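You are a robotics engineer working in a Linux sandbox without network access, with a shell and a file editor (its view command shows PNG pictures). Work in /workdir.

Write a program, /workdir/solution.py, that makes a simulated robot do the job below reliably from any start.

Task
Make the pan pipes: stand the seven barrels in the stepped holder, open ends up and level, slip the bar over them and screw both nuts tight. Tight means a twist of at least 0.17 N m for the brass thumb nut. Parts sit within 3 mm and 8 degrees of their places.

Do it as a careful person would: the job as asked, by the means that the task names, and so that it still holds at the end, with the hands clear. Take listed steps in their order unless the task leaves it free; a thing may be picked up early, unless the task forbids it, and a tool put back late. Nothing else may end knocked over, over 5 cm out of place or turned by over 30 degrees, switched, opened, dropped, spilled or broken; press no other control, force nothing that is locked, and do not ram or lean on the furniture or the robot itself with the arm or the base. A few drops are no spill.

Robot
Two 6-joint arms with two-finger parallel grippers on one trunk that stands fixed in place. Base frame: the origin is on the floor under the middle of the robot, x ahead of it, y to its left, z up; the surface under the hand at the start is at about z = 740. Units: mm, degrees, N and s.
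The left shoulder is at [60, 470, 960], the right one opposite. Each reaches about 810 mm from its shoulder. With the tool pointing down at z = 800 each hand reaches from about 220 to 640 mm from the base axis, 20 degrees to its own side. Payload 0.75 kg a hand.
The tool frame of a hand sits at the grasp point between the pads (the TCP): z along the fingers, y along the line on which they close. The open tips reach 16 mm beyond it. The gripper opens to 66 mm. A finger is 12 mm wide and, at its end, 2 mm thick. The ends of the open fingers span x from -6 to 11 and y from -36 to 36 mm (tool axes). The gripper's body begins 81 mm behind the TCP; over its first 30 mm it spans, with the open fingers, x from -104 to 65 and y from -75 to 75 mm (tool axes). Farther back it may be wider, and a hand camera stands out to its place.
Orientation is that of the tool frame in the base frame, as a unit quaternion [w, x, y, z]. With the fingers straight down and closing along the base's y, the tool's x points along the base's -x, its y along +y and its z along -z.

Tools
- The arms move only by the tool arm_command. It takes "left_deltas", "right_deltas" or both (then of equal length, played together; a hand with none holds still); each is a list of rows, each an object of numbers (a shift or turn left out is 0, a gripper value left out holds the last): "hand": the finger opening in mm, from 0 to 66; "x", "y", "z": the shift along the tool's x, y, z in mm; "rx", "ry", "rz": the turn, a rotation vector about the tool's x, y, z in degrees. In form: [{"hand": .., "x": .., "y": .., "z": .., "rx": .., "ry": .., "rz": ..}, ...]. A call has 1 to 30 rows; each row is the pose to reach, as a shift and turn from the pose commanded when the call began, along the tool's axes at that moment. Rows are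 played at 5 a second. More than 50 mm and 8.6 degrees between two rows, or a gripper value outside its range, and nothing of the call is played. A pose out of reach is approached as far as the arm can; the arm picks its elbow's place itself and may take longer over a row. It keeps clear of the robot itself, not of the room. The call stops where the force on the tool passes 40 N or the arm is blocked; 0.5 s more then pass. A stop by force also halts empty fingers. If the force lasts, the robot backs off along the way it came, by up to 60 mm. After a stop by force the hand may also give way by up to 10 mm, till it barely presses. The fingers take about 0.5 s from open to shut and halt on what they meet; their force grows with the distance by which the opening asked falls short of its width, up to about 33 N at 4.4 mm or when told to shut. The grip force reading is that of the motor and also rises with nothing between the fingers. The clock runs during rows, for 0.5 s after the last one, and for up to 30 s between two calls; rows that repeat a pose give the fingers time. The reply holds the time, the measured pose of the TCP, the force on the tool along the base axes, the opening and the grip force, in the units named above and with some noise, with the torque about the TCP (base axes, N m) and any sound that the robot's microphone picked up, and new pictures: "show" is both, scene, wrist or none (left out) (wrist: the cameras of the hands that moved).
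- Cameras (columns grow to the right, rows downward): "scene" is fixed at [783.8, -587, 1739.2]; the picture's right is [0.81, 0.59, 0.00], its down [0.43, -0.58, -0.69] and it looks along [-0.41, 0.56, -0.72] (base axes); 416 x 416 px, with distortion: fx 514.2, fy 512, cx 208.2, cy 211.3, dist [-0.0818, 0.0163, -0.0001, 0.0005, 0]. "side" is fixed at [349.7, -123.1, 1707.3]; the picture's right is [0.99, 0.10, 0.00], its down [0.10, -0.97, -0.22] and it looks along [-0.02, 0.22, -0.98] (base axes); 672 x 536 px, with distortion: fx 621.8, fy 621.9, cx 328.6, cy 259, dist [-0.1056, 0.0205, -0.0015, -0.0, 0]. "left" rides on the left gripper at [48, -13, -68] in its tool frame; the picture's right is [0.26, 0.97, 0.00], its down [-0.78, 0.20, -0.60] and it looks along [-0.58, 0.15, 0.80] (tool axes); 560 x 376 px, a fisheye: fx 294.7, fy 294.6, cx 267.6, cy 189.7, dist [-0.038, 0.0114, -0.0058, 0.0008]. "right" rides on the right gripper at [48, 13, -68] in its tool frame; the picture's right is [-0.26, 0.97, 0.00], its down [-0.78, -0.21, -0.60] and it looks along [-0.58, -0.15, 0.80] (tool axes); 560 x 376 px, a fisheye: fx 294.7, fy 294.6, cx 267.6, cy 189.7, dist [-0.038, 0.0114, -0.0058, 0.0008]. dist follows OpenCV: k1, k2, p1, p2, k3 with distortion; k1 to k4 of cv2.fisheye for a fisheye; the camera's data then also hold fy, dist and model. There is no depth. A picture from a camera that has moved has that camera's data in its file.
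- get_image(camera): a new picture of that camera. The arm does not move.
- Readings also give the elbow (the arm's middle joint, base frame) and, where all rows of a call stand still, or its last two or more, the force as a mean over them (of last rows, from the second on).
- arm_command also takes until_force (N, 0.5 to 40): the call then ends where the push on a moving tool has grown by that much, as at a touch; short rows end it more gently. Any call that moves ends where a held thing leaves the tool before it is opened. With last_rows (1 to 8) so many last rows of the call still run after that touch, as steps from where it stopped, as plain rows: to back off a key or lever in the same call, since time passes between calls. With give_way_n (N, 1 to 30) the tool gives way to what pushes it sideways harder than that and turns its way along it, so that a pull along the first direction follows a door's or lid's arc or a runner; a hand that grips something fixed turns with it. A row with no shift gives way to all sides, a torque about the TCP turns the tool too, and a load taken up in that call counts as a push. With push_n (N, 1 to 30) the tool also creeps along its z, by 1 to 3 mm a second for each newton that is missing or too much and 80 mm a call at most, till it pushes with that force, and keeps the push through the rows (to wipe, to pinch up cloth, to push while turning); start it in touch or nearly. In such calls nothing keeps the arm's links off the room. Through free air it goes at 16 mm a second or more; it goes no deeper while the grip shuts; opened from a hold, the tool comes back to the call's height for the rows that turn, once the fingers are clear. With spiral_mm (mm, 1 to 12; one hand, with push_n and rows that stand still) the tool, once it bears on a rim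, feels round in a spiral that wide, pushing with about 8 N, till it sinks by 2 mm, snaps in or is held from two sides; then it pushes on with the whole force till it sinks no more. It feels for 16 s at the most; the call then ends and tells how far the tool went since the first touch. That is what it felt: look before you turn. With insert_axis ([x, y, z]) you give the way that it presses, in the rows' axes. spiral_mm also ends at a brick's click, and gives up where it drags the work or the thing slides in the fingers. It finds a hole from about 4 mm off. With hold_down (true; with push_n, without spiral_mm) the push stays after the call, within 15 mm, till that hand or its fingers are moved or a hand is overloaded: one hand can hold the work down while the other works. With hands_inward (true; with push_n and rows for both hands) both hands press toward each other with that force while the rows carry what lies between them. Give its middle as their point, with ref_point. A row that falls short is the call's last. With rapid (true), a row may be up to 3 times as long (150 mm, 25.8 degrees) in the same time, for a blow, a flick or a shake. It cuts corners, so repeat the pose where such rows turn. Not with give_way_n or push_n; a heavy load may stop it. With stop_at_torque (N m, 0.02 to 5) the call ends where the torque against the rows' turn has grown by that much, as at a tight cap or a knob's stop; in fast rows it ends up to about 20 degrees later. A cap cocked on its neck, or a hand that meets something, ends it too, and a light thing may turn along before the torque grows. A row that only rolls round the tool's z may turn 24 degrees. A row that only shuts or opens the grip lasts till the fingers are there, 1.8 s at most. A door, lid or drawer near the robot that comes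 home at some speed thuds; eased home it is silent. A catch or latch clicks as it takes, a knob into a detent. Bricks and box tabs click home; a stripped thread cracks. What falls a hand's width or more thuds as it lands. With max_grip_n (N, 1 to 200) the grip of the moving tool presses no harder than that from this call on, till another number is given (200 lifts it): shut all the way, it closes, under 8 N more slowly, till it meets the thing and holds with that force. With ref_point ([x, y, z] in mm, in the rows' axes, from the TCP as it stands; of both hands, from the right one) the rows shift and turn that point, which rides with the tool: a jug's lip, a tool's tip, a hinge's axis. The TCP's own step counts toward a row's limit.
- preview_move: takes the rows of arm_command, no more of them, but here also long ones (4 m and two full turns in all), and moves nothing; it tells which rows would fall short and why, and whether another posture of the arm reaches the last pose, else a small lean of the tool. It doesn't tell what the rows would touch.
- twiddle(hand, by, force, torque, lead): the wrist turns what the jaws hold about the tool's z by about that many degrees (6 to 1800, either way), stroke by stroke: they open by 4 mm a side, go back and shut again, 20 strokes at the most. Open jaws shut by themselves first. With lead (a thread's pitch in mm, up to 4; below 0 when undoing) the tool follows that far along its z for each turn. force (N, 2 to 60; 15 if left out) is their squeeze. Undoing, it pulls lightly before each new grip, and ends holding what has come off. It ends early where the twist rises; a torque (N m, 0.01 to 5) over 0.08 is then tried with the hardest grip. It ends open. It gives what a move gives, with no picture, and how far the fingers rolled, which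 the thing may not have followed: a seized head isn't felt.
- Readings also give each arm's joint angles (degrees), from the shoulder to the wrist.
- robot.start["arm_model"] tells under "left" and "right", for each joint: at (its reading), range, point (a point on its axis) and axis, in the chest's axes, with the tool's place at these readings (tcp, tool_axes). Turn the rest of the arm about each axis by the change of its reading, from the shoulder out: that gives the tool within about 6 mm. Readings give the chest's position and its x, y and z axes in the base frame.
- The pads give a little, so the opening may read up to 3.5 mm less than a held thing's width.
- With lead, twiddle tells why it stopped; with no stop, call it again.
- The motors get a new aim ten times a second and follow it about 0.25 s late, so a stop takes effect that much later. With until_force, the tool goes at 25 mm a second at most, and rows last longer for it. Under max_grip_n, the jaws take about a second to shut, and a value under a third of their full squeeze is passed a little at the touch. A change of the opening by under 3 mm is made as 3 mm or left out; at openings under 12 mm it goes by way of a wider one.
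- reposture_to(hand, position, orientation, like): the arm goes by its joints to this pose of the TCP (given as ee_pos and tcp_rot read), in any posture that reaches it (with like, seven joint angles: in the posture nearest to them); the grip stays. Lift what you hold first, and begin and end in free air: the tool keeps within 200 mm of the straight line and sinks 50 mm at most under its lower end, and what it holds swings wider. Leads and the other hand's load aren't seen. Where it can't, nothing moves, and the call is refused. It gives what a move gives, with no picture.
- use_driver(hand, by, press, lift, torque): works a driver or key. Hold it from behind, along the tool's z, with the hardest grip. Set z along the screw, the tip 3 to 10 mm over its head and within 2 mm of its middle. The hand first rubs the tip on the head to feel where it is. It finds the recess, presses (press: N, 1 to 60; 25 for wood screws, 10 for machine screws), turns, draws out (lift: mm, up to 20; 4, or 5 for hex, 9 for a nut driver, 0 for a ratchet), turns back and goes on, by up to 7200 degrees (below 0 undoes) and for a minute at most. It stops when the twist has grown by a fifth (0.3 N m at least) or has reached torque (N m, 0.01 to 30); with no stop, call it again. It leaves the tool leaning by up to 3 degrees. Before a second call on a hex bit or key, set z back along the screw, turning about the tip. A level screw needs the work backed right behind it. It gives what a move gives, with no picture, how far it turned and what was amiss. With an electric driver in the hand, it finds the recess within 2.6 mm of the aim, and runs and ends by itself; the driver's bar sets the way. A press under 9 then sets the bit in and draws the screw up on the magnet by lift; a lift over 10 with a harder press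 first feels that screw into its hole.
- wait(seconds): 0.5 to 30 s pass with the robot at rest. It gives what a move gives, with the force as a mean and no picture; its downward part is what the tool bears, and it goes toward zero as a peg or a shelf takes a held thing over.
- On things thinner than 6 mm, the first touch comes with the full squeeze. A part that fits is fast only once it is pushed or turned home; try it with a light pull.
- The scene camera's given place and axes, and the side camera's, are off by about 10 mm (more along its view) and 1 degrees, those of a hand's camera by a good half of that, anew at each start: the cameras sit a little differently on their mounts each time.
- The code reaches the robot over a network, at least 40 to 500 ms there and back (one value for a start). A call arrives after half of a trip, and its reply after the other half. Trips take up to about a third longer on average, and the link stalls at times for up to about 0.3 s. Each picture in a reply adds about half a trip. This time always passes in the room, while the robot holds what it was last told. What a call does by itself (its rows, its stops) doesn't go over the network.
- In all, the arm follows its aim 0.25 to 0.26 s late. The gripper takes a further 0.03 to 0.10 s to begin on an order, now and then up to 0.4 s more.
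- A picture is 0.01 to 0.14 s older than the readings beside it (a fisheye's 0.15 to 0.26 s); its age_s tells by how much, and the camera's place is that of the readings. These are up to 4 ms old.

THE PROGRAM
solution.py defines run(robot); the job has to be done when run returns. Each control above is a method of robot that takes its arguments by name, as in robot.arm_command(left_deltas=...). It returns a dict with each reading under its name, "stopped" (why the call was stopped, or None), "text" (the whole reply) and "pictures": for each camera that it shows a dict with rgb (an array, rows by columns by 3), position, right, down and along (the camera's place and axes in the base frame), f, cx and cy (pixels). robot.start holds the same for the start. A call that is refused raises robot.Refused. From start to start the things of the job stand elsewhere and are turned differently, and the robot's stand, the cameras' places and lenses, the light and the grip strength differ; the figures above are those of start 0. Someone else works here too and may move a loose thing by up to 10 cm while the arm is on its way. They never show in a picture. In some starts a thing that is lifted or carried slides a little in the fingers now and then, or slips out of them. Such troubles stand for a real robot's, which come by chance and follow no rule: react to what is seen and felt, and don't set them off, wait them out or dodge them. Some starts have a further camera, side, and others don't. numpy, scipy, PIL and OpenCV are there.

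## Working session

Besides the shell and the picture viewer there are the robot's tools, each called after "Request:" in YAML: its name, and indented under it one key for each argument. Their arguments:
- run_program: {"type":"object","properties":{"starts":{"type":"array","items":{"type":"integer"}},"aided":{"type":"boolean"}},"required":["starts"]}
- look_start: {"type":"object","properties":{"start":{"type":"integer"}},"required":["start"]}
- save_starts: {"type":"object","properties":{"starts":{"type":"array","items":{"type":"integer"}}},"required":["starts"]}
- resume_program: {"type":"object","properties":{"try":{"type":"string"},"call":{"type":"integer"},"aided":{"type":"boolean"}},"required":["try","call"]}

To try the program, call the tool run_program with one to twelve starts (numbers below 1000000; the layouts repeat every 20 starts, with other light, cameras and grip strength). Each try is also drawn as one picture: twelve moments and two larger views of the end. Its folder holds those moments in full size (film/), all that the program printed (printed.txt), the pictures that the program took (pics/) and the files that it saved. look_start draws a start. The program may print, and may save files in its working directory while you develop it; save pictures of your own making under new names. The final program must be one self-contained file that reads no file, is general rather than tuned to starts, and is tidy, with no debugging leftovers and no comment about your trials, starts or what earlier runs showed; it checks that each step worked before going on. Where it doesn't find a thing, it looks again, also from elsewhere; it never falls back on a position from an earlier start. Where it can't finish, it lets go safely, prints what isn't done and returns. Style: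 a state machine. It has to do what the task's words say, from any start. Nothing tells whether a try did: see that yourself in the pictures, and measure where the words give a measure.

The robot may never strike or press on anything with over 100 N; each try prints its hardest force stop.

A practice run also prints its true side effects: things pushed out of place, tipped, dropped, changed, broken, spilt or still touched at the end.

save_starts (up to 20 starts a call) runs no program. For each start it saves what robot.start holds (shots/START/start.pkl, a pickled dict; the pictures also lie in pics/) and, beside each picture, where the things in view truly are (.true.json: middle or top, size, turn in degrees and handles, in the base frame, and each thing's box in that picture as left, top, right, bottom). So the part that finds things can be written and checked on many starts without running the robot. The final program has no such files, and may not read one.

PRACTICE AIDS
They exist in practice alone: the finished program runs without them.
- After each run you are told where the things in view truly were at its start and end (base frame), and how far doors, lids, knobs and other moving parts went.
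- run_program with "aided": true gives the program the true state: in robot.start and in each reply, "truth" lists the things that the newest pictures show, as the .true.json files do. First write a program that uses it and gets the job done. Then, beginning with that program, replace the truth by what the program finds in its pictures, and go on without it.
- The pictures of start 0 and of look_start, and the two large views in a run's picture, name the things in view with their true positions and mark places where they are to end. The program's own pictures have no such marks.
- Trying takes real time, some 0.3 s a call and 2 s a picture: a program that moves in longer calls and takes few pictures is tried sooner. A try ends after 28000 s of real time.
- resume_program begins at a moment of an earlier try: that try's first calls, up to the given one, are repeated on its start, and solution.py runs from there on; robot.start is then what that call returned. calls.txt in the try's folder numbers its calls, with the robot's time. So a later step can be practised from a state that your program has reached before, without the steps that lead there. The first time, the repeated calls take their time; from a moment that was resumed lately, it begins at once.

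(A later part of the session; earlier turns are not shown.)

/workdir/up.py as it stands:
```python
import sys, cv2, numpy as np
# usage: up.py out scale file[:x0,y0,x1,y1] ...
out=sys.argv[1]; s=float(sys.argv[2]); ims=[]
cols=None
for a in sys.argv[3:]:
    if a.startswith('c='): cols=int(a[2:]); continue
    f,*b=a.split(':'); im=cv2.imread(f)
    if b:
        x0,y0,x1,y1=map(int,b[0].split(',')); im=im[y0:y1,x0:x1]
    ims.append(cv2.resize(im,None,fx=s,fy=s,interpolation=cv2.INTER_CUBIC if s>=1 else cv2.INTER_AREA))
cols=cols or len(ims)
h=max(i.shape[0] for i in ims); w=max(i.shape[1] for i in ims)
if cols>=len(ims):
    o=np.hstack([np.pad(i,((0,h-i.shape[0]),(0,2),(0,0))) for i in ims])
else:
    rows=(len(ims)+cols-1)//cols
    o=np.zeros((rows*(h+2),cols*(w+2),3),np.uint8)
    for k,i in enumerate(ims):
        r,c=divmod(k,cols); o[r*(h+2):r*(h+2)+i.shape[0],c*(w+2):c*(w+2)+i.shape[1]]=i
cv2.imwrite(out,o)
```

View /workdir/v/a.png

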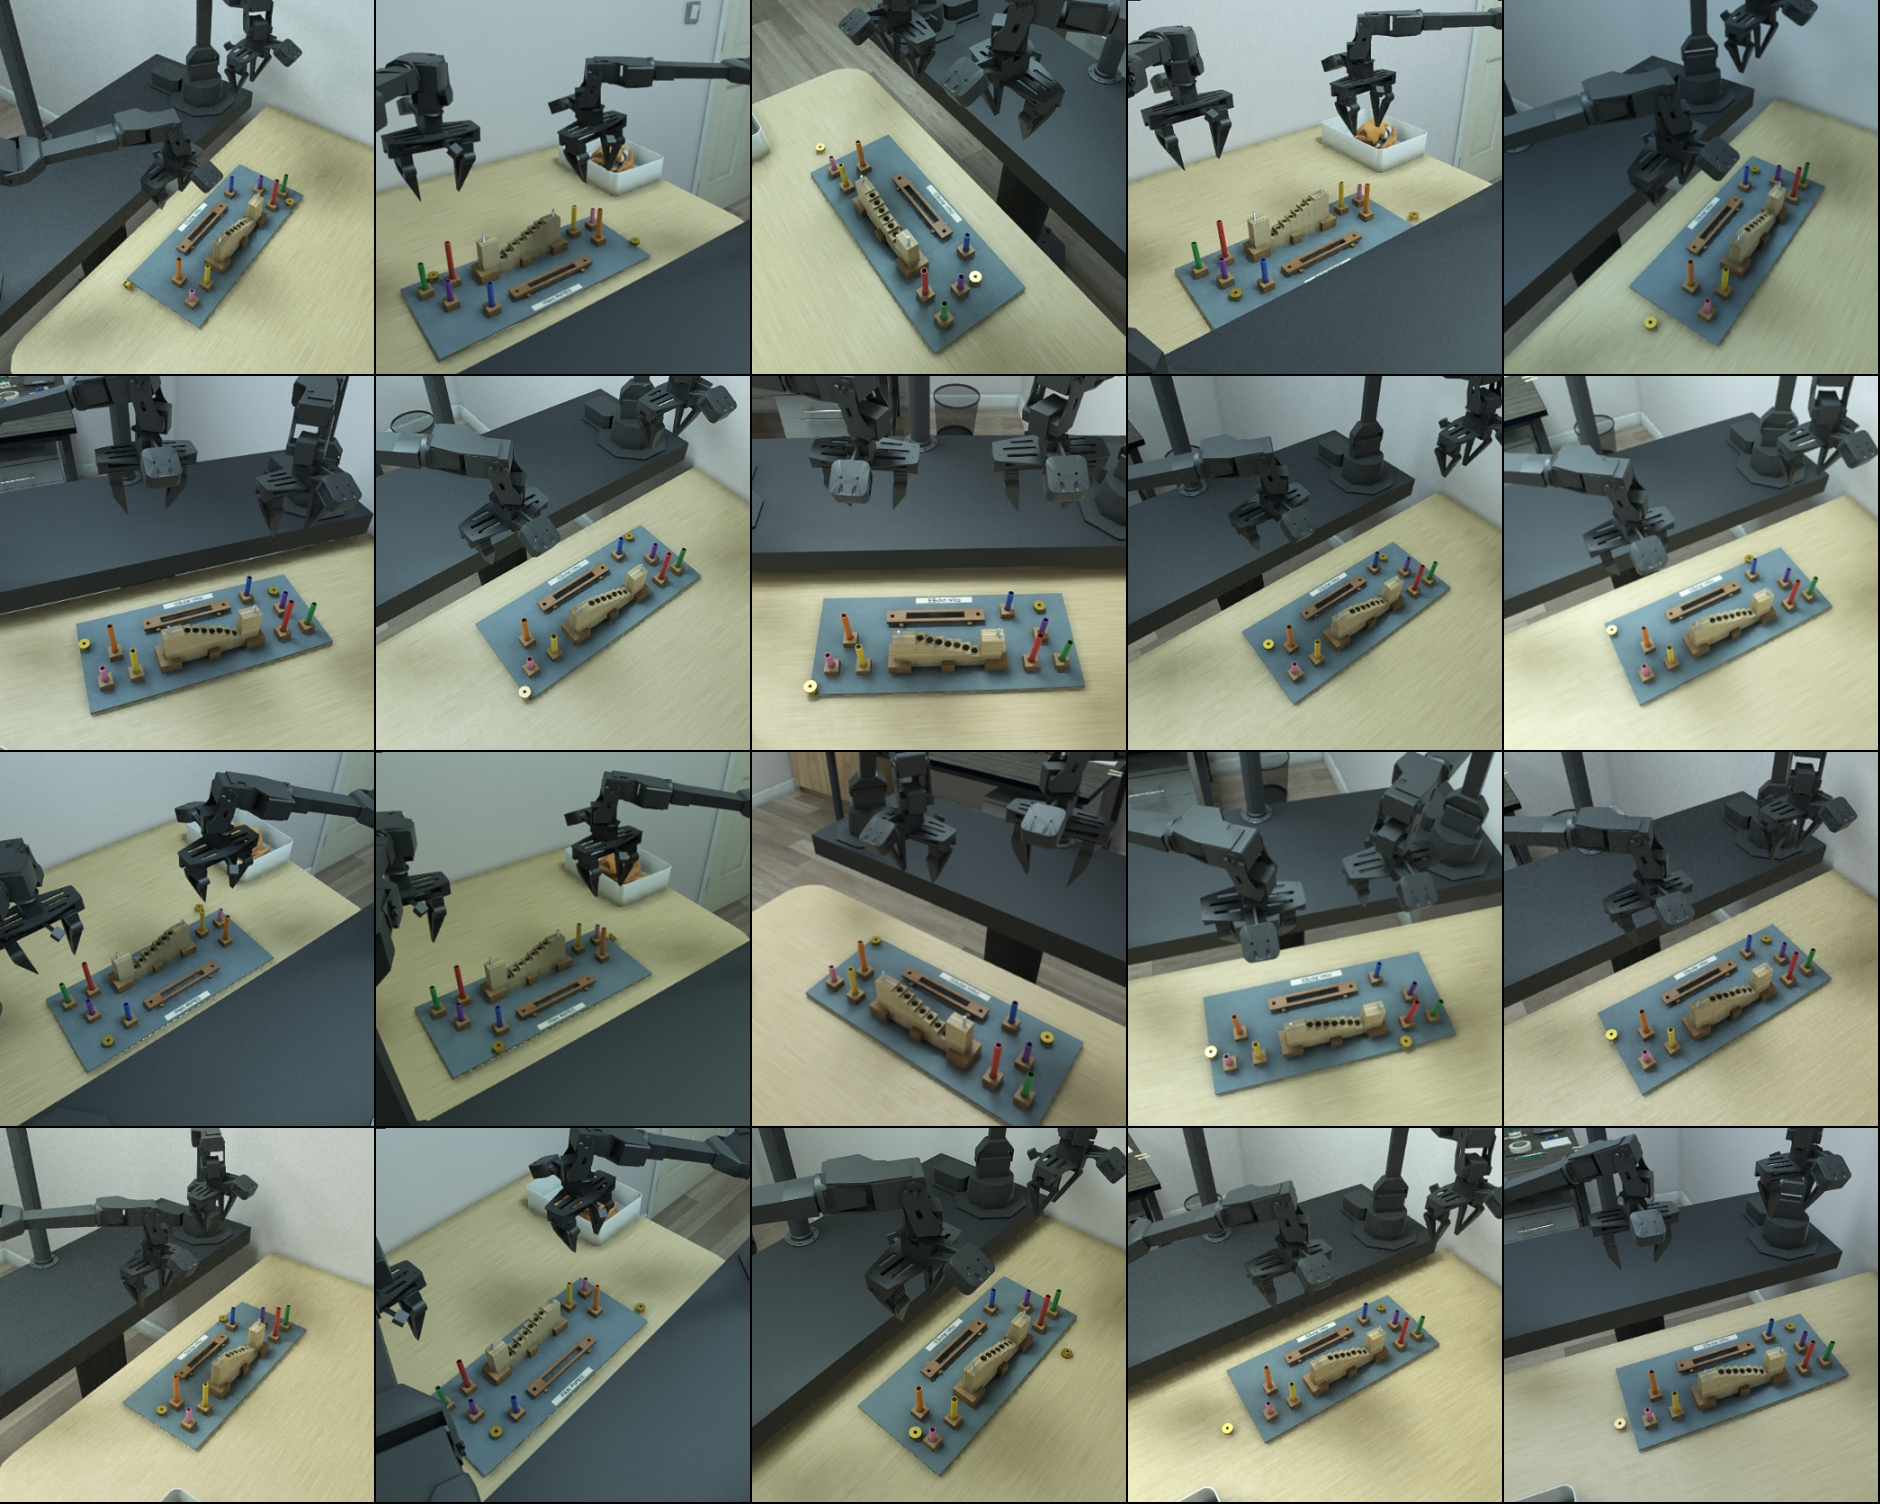

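View /workdir/v/b.png

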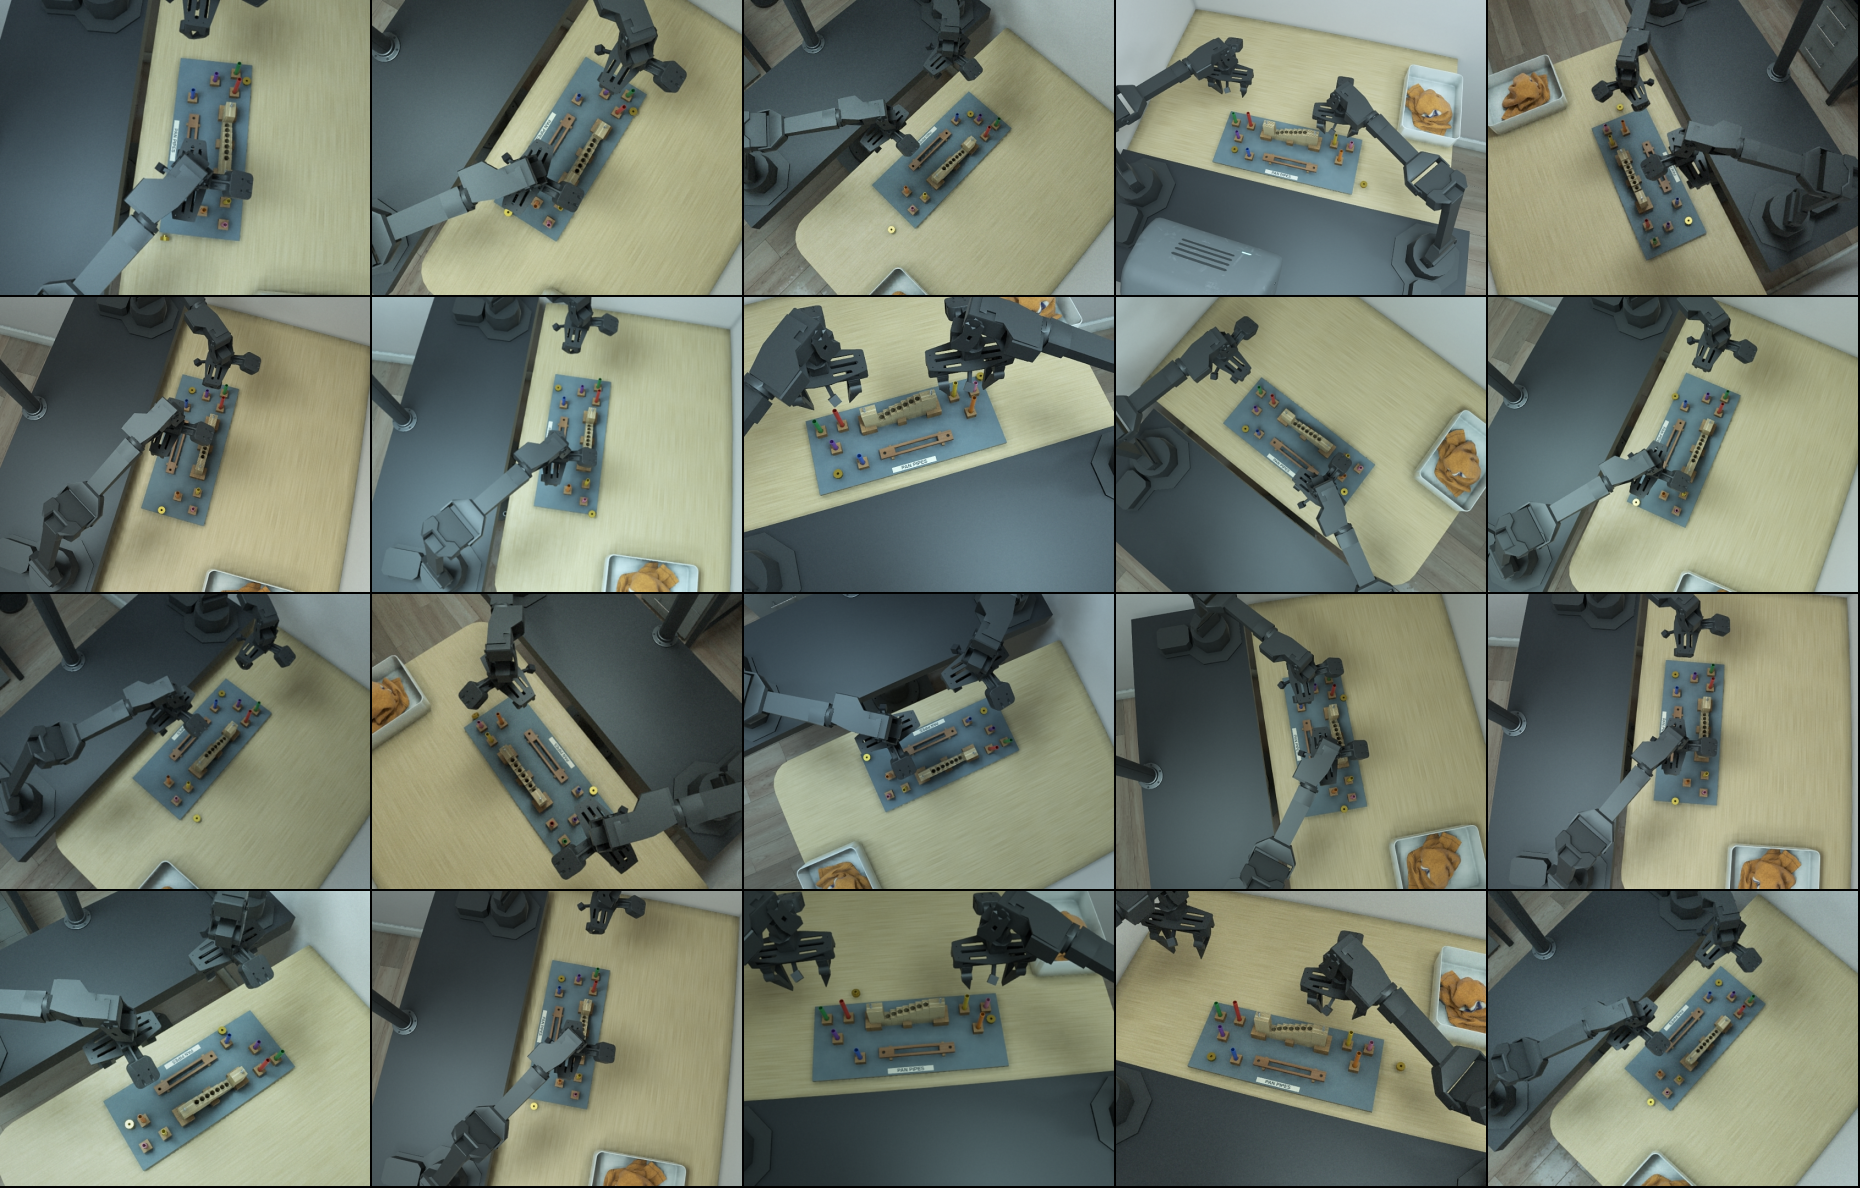

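```bash
cd /workdir; mkdir -p exp; cat > exp/base.py <<'E'
import numpy as np, pickle, time, math
from scipy.spatial.transform import Rotation as Rot
def q2R(q): return Rot.from_quat([q[1],q[2],q[3],q[0]]).as_matrix()
def Rz(d): return Rot.from_euler('z',d,degrees=True).as_matrix()
DOWN=np.diag([-1.,1,-1])
class X:
    def __init__(s,robot):
        s.r=robot; s.last=robot.start; s.log=[('start',{},robot.start)]
        s.cmd={h:(np.array(s.last[h+'_ee_pos'],float),q2R(s.last[h+'_tcp_rot'])) for h in ('left','right')}
    def call(s,name,**k):
        o=getattr(s.r,name)(**k); s.log.append((name,k,o))
        if 'left_ee_pos' in o or 'right_ee_pos' in o: s.last={**s.last,**o}
        return o
    def pose(s,h): return np.array(s.last[h+'_ee_pos'],float),q2R(s.last[h+'_tcp_rot'])
    def go(s,h,p,R=None,hand=None,step=30,hold=1,**k):
        p0,R0=s.cmd[h]; R=R0 if R is None else R; p=np.array(p,float)
        d=R0.T@(p-p0); w=Rot.from_matrix(R0.T@R).as_rotvec(degrees=True)
        n=max(1,math.ceil(np.linalg.norm(d)/step),math.ceil(np.linalg.norm(w)/8))
        rows=[]
        for i in list(range(1,n+1))+[n]*hold:
            r=dict(zip(('x','y','z','rx','ry','rz'),map(float,np.r_[d,w]*i/n)))
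            if hand is not None: r['hand']=hand
            rows.append(r)
        o=s.call('arm_command',**{h+'_deltas':rows},**k); s.cmd[h]=(p,R)
        pm,Rm=s.pose(h)
        print(h,'t',o['time_s'],'cmd',p.round(1),'err',(pm-p).round(1),Rot.from_matrix(Rm@R.T).as_rotvec(degrees=True).round(1),'F',o[h+'_force'],'w',o[h+'_grip_width'],o['stopped'])
        return o
    def save(s): pickle.dump(s.log,open('log.pkl','wb'))
E
cat > exp/e1.py <<'E'
def run(robot):
    x=X(robot)
    print([a for a in dir(robot) if not a.startswith('_')])
    T={t['name']:t for t in robot.start['truth']}
    print(robot.start['truth'][0])
    c=np.array(T['pan pipes kit board']['centre']); c[2]=0
    try:
        x.go('right',[330,-330,1050],DOWN)
        o=x.go('left',c+[30,0,1000],DOWN,show='both'); print(o['text']); print(o.keys(), o['pictures'].keys())
        for p,yaw in [([70,0,930],0),([70,60,900],0),([70,-60,900],0),([-20,0,880],0),([45,0,920],90),([45,60,900],90),([45,-60,900],90),([45,0,920],0),([45,0,920],-90),([45,60,900],-90),([45,-50,900],-90),([60,170,920],-90),([60,170,920],0),([115,200,900],0)]:
            x.go('left',c+p,Rz(yaw)@DOWN,show='wrist',hold=3)
        for w in (40,24,12,0):
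            x.go('left',c+[115,200,900],DOWN,hand=w,hold=5,show='wrist')
        x.go('left',[330,330,1050],DOWN,hand=66)
        for p,yaw in [([70,-100,950],0),([30,-190,920],0),([-70,-260,880],0),([-80,-272,810],0),([-80,-272,810],60),([-60,-260,900],0),([45,-80,920],90)]:
            x.go('right',c+p,Rz(yaw)@DOWN,show='wrist',hold=3)
        o=x.call('get_image',camera='scene'); print(o.keys(), o['text'])
    finally:
        x.save()
E
cat exp/base.py exp/e1.py > solution.py
```

```text
(no output)
```

Request:
run_program:
  starts: [0]
  aided: true

```text
start 0: the program ran to its end; ended at 67 s after 29 calls; force stops 0; side effects: none; picture: runs/002_start0/film.png
truly, at the start (base frame, mm): red felt pen barrel middle [458.0, 255.0, 806.0], turned -90.0 degrees; orange felt pen barrel middle [398.0, -95.0, 800.0], turned -90.0 degrees; yellow felt pen barrel middle [458.0, -65.0, 794.0], turned -90.0 degrees; green felt pen barrel middle [458.0, 315.0, 792.0], turned -90.0 degrees; blue felt pen barrel middle [338.0, 225.0, 788.0], turned -90.0 degrees; purple felt pen barrel middle [398.0, 285.0, 784.0], turned -90.0 degrees; pink felt pen barrel middle [458.0, -125.0, 780.0], turned -90.0 degrees; slotted brown bar middle [348.0, 75.0, 763.0], turned -90.0 degrees; brass thumb nut middle [492.0, 296.0, 758.0], turned 108.0 degrees; brass thumb nut middle [305.0, -178.0, 753.0], turned 2.0 degrees; stepped pipe holder middle [443.0, 95.0, 806.0], turned -90.0 degrees; pan pipes kit board middle [398.0, 95.0, 758.0], turned -90.0 degrees
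truly, at the end (base frame, mm): red felt pen barrel middle [458.0, 255.0, 806.0], turned -90.0 degrees; orange felt pen barrel middle [398.0, -95.0, 800.0], turned -90.0 degrees; yellow felt pen barrel middle [458.0, -65.0, 794.0], turned -90.0 degrees; green felt pen barrel middle [458.0, 315.0, 792.0], turned -90.0 degrees; blue felt pen barrel middle [338.0, 225.0, 788.0], turned -90.0 degrees; purple felt pen barrel middle [398.0, 285.0, 784.0], turned -90.0 degrees; pink felt pen barrel middle [458.0, -125.0, 780.0], turned -90.0 degrees; slotted brown bar middle [348.0, 75.0, 763.0], turned -90.0 degrees; brass thumb nut middle [492.0, 296.0, 758.0], turned 108.0 degrees; brass thumb nut middle [305.0, -178.0, 753.0], turned 2.0 degrees; stepped pipe holder middle [443.0, 95.0, 806.0], turned -90.0 degrees; pan pipes kit board middle [398.0, 95.0, 758.0], turned -90.0 degrees
 [ 0.5  0.3 -0.2] F [-3.9, 3.4, 0.0] w 66.1 None
left t 12.4 cmd [378.  95. 880.] err [ 3.7 12.5 -7.2] [ 0.8  0.7 -0.2] F [5.7, -5.1, -0.4] w 66.1 None
left t 15.9 cmd [443.  95. 920.] err [-0.4 12.4 -0.3] [ 0.2  0.1 -0.6] F [-8.3, 5.1, -1.4] w 66.1 None
left t 17.7 cmd [443. 155. 900.] err [ 0.2 13.  -7.8] [0.6 0.8 0. ] F [5.7, -6.0, -1.0] w 66.1 None
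left t 19.7 cmd [443.  35. 900.] err [ 1.9 17.1 -0.7] [ 0.4  0.2 -0.3] F [-7.1, 9.0, -0.8] w 66.1 None
left t 23.2 cmd [443.  95. 920.] err [-1.  12.3 -9.3] [1.  0.8 0.2] F [7.6, -6.4, 0.0] w 66.1 None
left t 26.8 cmd [443.  95. 920.] err [-0.9 12.8 -8.8] [1.  0.6 0.5] F [1.8, -1.9, -1.1] w 66.1 None
left t 28.6 cmd [443. 155. 900.] err [-1.6  9.7 -9. ] [ 0.8  0.6 -0.2] F [7.0, -5.1, -1.0] w 66.1 None
left t 30.6 cmd [443.  45. 900.] err [-0.1 15.2 -1.4] [ 0.4  0.1 -0.2] F [-8.3, 8.8, -1.4] w 66.1 None
left t 33.4 cmd [458. 265. 920.] err [ 0.7 11.1 -6.3] [0.2 0.8 0.2] F [6.0, -4.0, -1.0] w 66.1 None
left t 37.0 cmd [458. 265. 920.] err [-0.4 12.1 -5.6] [ 0.3  0.7 -0.3] F [2.6, -1.3, -2.3] w 66.1 None
left t 38.7 cmd [513. 295. 900.] err [-2.9 12.9 -0.9] [0.1 0.3 0. ] F [-7.4, 1.5, -0.9] w 66.1 None
left t 40.7 cmd [513. 295. 900.] err [-3.  12.2 -0.8] [-0.2  0.5 -0.2] F [-3.7, 1.4, 1.1] w 39.9 None
left t 42.7 cmd [513. 295. 900.] err [-2.4 13.1 -0.8] [ 0.   0.3 -0.2] F [-5.0, 1.4, -1.0] w 23.9 None
left t 44.7 cmd [513. 295. 900.] err [-3.  13.3 -0.7] [ 0.   0.5 -0.3] F [-4.8, 2.4, -0.5] w 12.2 None
left t 46.6 cmd [513. 295. 900.] err [-2.8 12.5 -0.9] [-0.3  0.6 -0.5] F [-3.1, 0.3, 0.7] w 0.0 None
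left t 49.1 cmd [ 330.  330. 1050.] err [ 1.  13.1 -1.7] [-0.2  0.  -0.1] F [4.6, -1.2, 1.9] w 65.7 None
right t 52.1 cmd [468.  -5. 950.] err [-19.9 -49.3  17.8] [0.3 0.1 0. ] F [-4.7, -4.8, -2.2] w 66.1 None
right t 54.2 cmd [428. -95. 920.] err [-26.2 -43.7   9.3] [ 0.   0.6 -0.1] F [5.0, 5.9, 0.2] w 66.1 None
right t 56.3 cmd [ 328. -165.  880.] err [-20.7 -46.5  13.3] [ 0.3  0.1 -0.1] F [3.7, 3.5, -1.5] w 66.1 None
right t 58.1 cmd [ 318. -177.  810.] err [-19.3 -43.9  19.5] [ 1.  -0.7 -0.3] F [0.9, 1.1, 2.8] w 66.1 None
right t 60.9 cmd [ 318. -177.  810.] err [-20.8 -45.1  17.9] [ 1.  -0.5 -0.3] F [1.9, 1.0, 0.7] w 66.1 None
right t 63.7 cmd [ 338. -165.  900.] err [-25.4 -48.3  11.2] [-0.1  0.7  1. ] F [0.5, -0.1, -3.4] w 66.1 None
right t 67.3 cmd [443.  15. 920.] err [-22.7 -50.3  16.6] [ 0.1  0.1 -0.2] F [-6.8, -7.7, -1.8] w 66.1 None
dict_keys(['stopped', 'text', 'taken', 'truth', 'pictures']) taken
```

```bash
cd /workdir; ls runs/002_start0 runs/002_start0/pics | head -60; head -c 3500 runs/002_start0/printed.txt; head -5 runs/002_start0/calls.txt | cut -c1-300
```

```text
runs/002_start0:
calls.txt
film
film.png
log.pkl
pics
printed.txt
solution.py

runs/002_start0/pics:
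000_left.json
000_left.png
000_right.json
000_right.png
000_scene.json
000_scene.png
000_side.json
000_side.png
002_left.json
002_left.png
002_scene.json
002_scene.png
003_left.json
003_left.png
004_left.json
004_left.png
005_left.json
005_left.png
007_left.json
007_left.png
008_left.json
008_left.png
010_left.json
010_left.png
011_left.json
011_left.png
012_left.json
012_left.png
014_left.json
014_left.png
015_left.json
015_left.png
017_left.json
017_left.png
018_left.json
018_left.png
019_left.json
019_left.png
021_left.json
021_left.png
022_left.json
022_left.png
023_left.json
023_left.png
025_left.json
025_left.png
026_left.json
026_left.png
029_right.json
029_right.png
['Refused', 'start']
{'name': 'red felt pen barrel', 'centre': [458.0, 255.0, 806.0], 'size': [12.0, 12.0, 110.0], 'yaw': -90.0, 'tilt': 0, 'foot_top_z': [751.0, 861.0]}
right t 2.8 cmd [ 330. -330. 1050.] err [ 1.9 -0.9 -0.7] [0.5 0.2 0.3] F [4.5, 1.8, 1.3] w 66.1 None
left t 5.1 cmd [ 428.   95. 1000.] err [ 2.4  1.6 -0.3] [ 0.5  0.2 -0.2] F [-7.7, 7.5, -2.6] w 66.1 None
time_s: 5.1
left_ee_pos: [430.4, 96.6, 999.7]
left_tcp_rot: [-0.002, 0.002, 1.0, 0.004]
left_force: [-7.7, 7.5, -2.6]
left_moment: [-0.01, -0.09, -0.07]
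left_grip_width: 66.1
left_grip_force: 0.0
left_joint angles: [45.3, 37.5, 0.0, 45.3, -0.2, 97.7, 45.0]
left_elbow: [222.1, 306.0, 1162.0]
right_ee_pos: [331.7, -331.1, 1049.2]
right_tcp_rot: [-0.002, -0.003, 1.0, 0.004]
right_force: [3.3, 2.7, 0.5]
right_moment: [-0.03, -0.06, -0.06]
right_grip_width: 66.1
right_grip_force: 0.1
right_joint angles: [26.7, -10.2, 0.0, 103.4, 0.6, 86.8, 26.3]
right_elbow: [65.1, -467.0, 1265.9]
left joints allow a turn about the tool's z of: [220.0, -130.0]
chest position: [-0.1, -0.1, 959.9]
chest axes: [[1.0, 0.0, 0.0], [0.0, 1.0, 0.0], [0.0, 0.0, 1.0]]
dict_keys(['stopped', 'text', 'time_s', 'left_ee_pos', 'left_tcp_rot', 'left_force', 'left_moment', 'left_grip_width', 'left_grip_force', 'left_joint angles', 'left_elbow', 'right_ee_pos', 'right_tcp_rot', 'right_force', 'right_moment', 'right_grip_width', 'right_grip_force', 'right_joint angles', 'right_elbow', "left joints allow a turn about the tool's z of", 'chest position', 'chest axes', 'truth', 'pictures']) dict_keys(['scene', 'left'])
left t 6.9 cmd [468.  95. 930.] err [-0.6 -0.8  0.1] [ 0.6  0.3 -0.1] F [-8.0, 8.3, -1.1] w 66.1 None
left t 8.7 cmd [468. 155. 900.] err [ -0.9  -3.3 -12. ] [ 0.8  1.  -0.1] F [7.6, -6.5, -0.5] w 66.1 None
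left t 10.2 cmd [468.  35. 900.] err [ 1.3 14.3 -0.1] [ 0.5  0.3 -0.2] F [-3.9, 3.4, 0.0] w 66.1 None
left t 12.4 cmd [378.  95. 880.] err [ 3.7 12.5 -7.2] [ 0.8  0.7 -0.2] F [5.7, -5.1, -0.4] w 66.1 None
left t 15.9 cmd [443.  95. 920.] err [-0.4 12.4 -0.3] [ 0.2  0.1 -0.6] F [-8.3, 5.1, -1.4] w 66.1 None
left t 17.7 cmd [443. 155. 900.] err [ 0.2 13.  -7.8] [0.6 0.8 0. ] F [5.7, -6.0, -1.0] w 66.1 None
left t 19.7 cmd [443.  35. 900.] err [ 1.9 17.1 -0.7] [ 0.4  0.2 -0.3] F [-7.1, 9.0, -0.8] w 66.1 None
left t 23.2 cmd [443.  95. 920.] err [-1.  12.3 -9.3] [1.  0.8 0.2] F [7.6, -6.4, 0.0] w 66.1 None
left t 26.8 cmd [443.  95. 920.] err [-0.9 12.8 -8.8] [1.  0.6 0.5] F [1.8, -1.9, -1.1] w 66.1 None
left t 28.6 cmd [443. 155. 900.] err [-1.6  9.7 -9. ] [ 0.8  0.6 -0.2] F [7.0, -5.1, -1.0] w 66.1 None
left t 30.6 cmd [443.  45. 900.] err [-0.1 15.2 -1.4] [ 0.4  0.1 -0.2] F [-8.3, 8.8, -1.4] w 66.1 None
left t 33.4 cmd [458. 265. 920.] err [ 0.7 11.1 -6.3] [0.2 0.8 0.2] F [6.0, -4.0, -1.0] w 66.1 None
left t 37.0 cmd [458. 265. 920.] err [-0.4 12.1 -5.6] [ 0.3  0.7 -0.3] F [2.6, -1.3, -2.3] w 66.1 None
left t 38.7 cmd [513. 295. 900.] err [-2.9 12.9 -0.9] [0.1 0.3 0. ] F [-7.4, 1.5, -0.9] w 66.1 None
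left t 40.7 cmd [513. 295. 900.] err [-3.  12.2 -0.8] [-0.2  0.5 -0.2] F [-3.7, 1.4, 1.1] w 39.9 None
left t 42.7 cmd [513. 295. 900.] err [-2.4 13.1 -0.8] [ 0.   0.3 -0.2] F [-5.0, 1.4, -1.0] w 23.9 None
left t 44.7 cmd [513. 295. 900.] err [-3.  13.3 -0.7] [ 0.   0.5 -0.3] F [-4.8, 2.4, -0.5] w 12.2 None
left t 46.6 cmd [513. 295. 900.] err [-2.8 12.5 -0.9] [-0.3  0.6 -0.5] F [-3.1, 0.3, 0.7] w 0.0 None
left t 49.1 cmd [ 330.  330. 1050.] err [ 1.  13.1 -1.7] [-0.2  0.  -0.1] F [4.6, -1.2, 1.9] w 1 2.8 s arm_command
2 5.1 s arm_command
3 6.9 s arm_command
4 8.7 s arm_command
5 10.2 s arm_command
```

```bash
cd /workdir; python3 -c "
import pickle
L=pickle.load(open('runs/002_start0/log.pkl','rb'))
for i,(n,k,o) in enumerate(L):
    t=[l for l in o['text'].split('\n') if not any(l.startswith(p) for p in ('left_','right_','chest','time_s'))]
    h='left' if 'left_deltas' in k else 'right'
    print(i,n,o.get(h+'_joint angles'),t,list(o['pictures']))
"; ls runs/002_start0/film
```

```text
0 start [55.4, 32.7, 0.0, 55.2, 0.1, 93.5, 55.0] [] ['scene', 'right', 'left', 'side']
1 arm_command [26.7, -10.1, 0.0, 103.4, 0.5, 86.7, 26.3] ["right joints allow a turn about the tool's z of: [140.0, -200.0]"] []
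2 arm_command [45.3, 37.5, 0.0, 45.3, -0.2, 97.7, 45.0] ["left joints allow a turn about the tool's z of: [220.0, -130.0]"] ['scene', 'left']
3 arm_command [42.7, 45.9, 0.0, 43.4, -0.1, 91.5, 42.6] ["left joints allow a turn about the tool's z of: [210.0, -130.0]"] ['left']
4 arm_command [38.0, 37.7, 0.0, 66.4, 0.0, 77.2, 37.9] ["left joints allow a turn about the tool's z of: [210.0, -130.0]"] ['left']
5 arm_command [45.8, 63.3, 0.0, 15.5, 0.0, 101.7, 45.5] ['left hand out of reach, approached as far as the arm can: row 4 (row 4: the arm is stretched; short by 14.0 mm and 0.0 degrees)', "left joints allow a turn about the tool's z of: [220.0, -130.0]"] ['left']
6 arm_command [48.4, 32.0, 0.0, 79.6, 0.0, 69.5, 48.2] ["left joints allow a turn about the tool's z of: [220.0, -120.0]"] ['left']
7 arm_command [43.4, 37.8, 0.0, 60.2, 0.0, 82.2, 132.7] ["left joints allow a turn about the tool's z of: [300.0, -40.0]"] ['left']
8 arm_command [38.2, 31.2, 0.0, 77.0, 0.1, 72.8, 128.2] ["left joints allow a turn about the tool's z of: [300.0, -40.0]"] ['left']
9 arm_command [47.4, 50.6, 0.0, 40.4, -0.1, 89.4, 137.1] ["left joints allow a turn about the tool's z of: [310.0, -30.0]"] ['left']
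10 arm_command [43.6, 38.9, 0.0, 59.8, -0.1, 82.6, 43.7] ["left joints allow a turn about the tool's z of: [210.0, -130.0]"] ['left']
11 arm_command [43.6, 38.7, 0.0, 60.1, -0.2, 82.4, -46.0] ["left joints allow a turn about the tool's z of: [120.0, -220.0]"] ['left']
12 arm_command [38.8, 31.4, 0.0, 76.9, -0.3, 72.7, -51.3] ["left joints allow a turn about the tool's z of: [120.0, -220.0]"] ['left']
13 arm_command [47.0, 48.0, 0.0, 45.4, -0.3, 87.0, -43.2] ["left joints allow a turn about the tool's z of: [130.0, -210.0]"] ['left']
14 arm_command [25.9, 21.4, 0.0, 88.9, 0.1, 70.6, -64.1] ["left joints allow a turn about the tool's z of: [110.0, -240.0]"] ['left']
15 arm_command [25.9, 21.1, 0.0, 89.3, 0.1, 70.4, 25.5] ["left joints allow a turn about the tool's z of: [200.0, -150.0]"] ['left']
16 arm_command [19.8, 28.5, 0.0, 80.3, 0.1, 71.6, 19.7] ["left joints allow a turn about the tool's z of: [190.0, -150.0]"] ['left']
17 arm_command [19.7, 28.5, 0.0, 80.2, 0.4, 71.6, 19.4] ["left joints allow a turn about the tool's z of: [190.0, -150.0]"] ['left']
18 arm_command [19.7, 28.5, 0.0, 80.2, 0.1, 71.6, 19.4] ["left joints allow a turn about the tool's z of: [190.0, -150.0]"] ['left']
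19 arm_command [19.7, 28.6, 0.0, 80.1, 0.2, 71.9, 19.4] ["left joints allow a turn about the tool's z of: [190.0, -150.0]"] ['left']
20 arm_command [19.7, 28.6, 0.0, 80.0, 0.5, 71.8, 19.1] ["left joints allow a turn about the tool's z of: [190.0, -150.0]"] ['left']
21 arm_command [25.0, -11.3, 0.0, 104.7, 0.2, 86.6, 24.8] ["left joints allow a turn about the tool's z of: [200.0, -150.0]"] []
22 arm_command [46.8, 55.3, 0.0, 18.1, 0.4, 106.4, 46.9] ['right hand out of reach, approached as far as the arm can: row 12 (row 12: the arm is stretched; short by 27.0 mm and 0.0 degrees)', "right joints allow a turn about the tool's z of: [120.0, -220.0]"] ['right']
23 arm_command [43.9, 26.4, 0.0, 77.7, 0.4, 76.4, 43.9] ["right joints allow a turn about the tool's z of: [130.0, -210.0]"] ['right']
24 arm_command [46.1, 8.0, 0.0, 113.3, 0.4, 58.6, 46.0] ["right joints allow a turn about the tool's z of: [130.0, -220.0]"] ['right']
25 arm_command [46.1, 13.1, 0.0, 121.1, 0.4, 44.6, 46.0] ["right joints allow a turn about the tool's z of: [130.0, -220.0]"] ['right']
26 arm_command [46.1, 13.1, 0.0, 121.5, 0.4, 44.4, -13.9] ["right joints allow a turn about the tool's z of: [190.0, -160.0]"] ['right']
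27 arm_command [45.3, 7.1, 0.0, 110.5, 0.5, 62.9, 44.0] ["right joints allow a turn about the tool's z of: [130.0, -220.0]"] ['right']
28 arm_command [50.3, 49.1, 0.0, 36.1, 0.1, 94.8, -39.5] ["right joints allow a turn about the tool's z of: [210.0, -130.0]"] ['right']
29 get_image None ['taken'] ['scene']
00_0s.png
01_5s.png
02_10s.png
03_23s.png
04_29s.png
05_37s.png
06_43s.png
07_49s.png
08_54s.png
09_67s.png
10_67s.png
11_67s.png
```

```bash
cd /workdir; cat > dump.py <<'E'
import pickle, sys, cv2, os
d=sys.argv[1]; L=pickle.load(open(d+'/log.pkl','rb')); os.makedirs(d+'/p',exist_ok=True)
for i,(n,k,o) in enumerate(L):
    for c,p in o['pictures'].items(): cv2.imwrite(f'{d}/p/{i:03d}_{c}.png',p['rgb'][...,::-1])
E
python3 dump.py runs/002_start0; P=runs/002_start0/p; python3 up.py v/a.png 1 $P/003_left.png $P/006_left.png $P/007_left.png $P/009_left.png $P/011_left.png $P/013_left.png $P/019_left.png $P/025_right.png $P/026_right.png c=3
```

```text
(no output)
```

View /workdir/v/a.png

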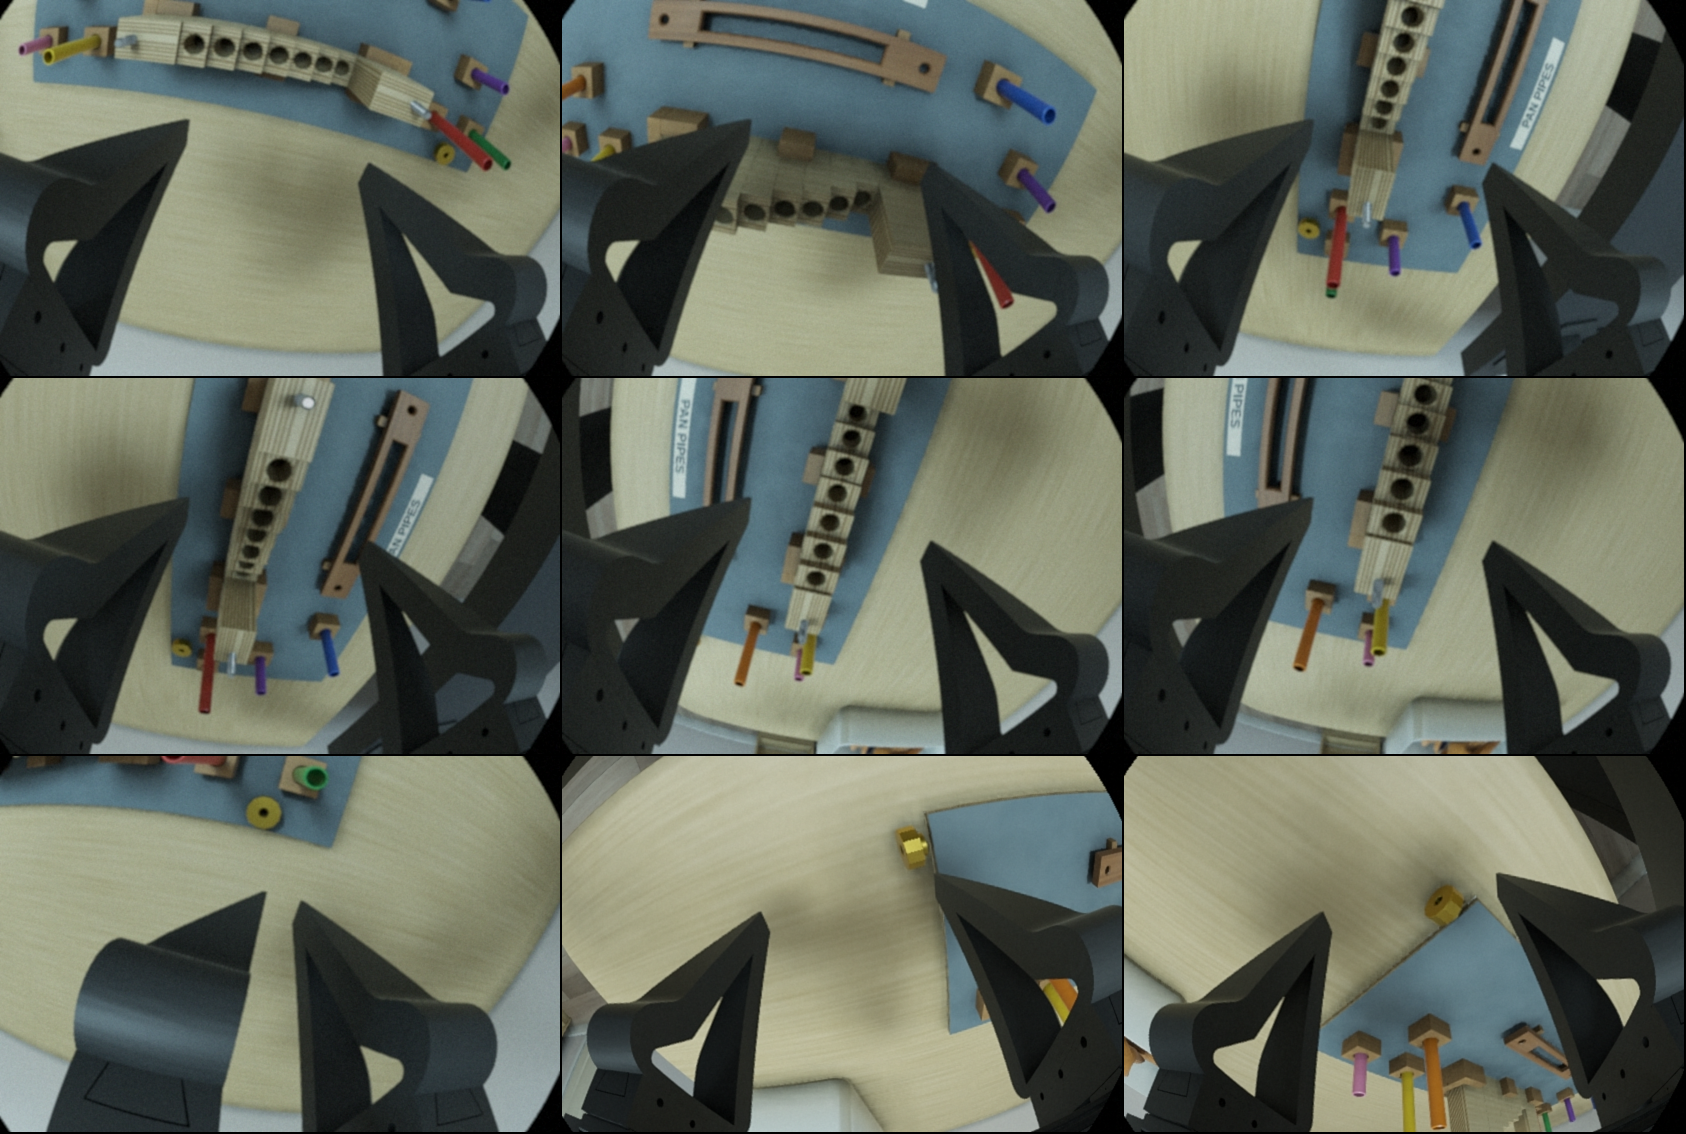

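```bash
cd /workdir; P=runs/002_start0/p; python3 up.py v/a.png 4 $P/009_left.png:190,0,370,300 $P/013_left.png:200,0,380,300; python3 up.py v/b.png 8 $P/025_right.png:315,55,385,125 $P/026_right.png:285,110,355,180 $P/019_left.png:230,20,300,90; python3 -c "
import cv2,numpy as np
a=cv2.imread('v/a.png');b=cv2.imread('v/b.png');b=cv2.resize(b,(a.shape[1],int(b.shape[0]*a.shape[1]/b.shape[1])));cv2.imwrite('v/a.png',np.vstack([a,b]))"
```

```text
(no output)
```

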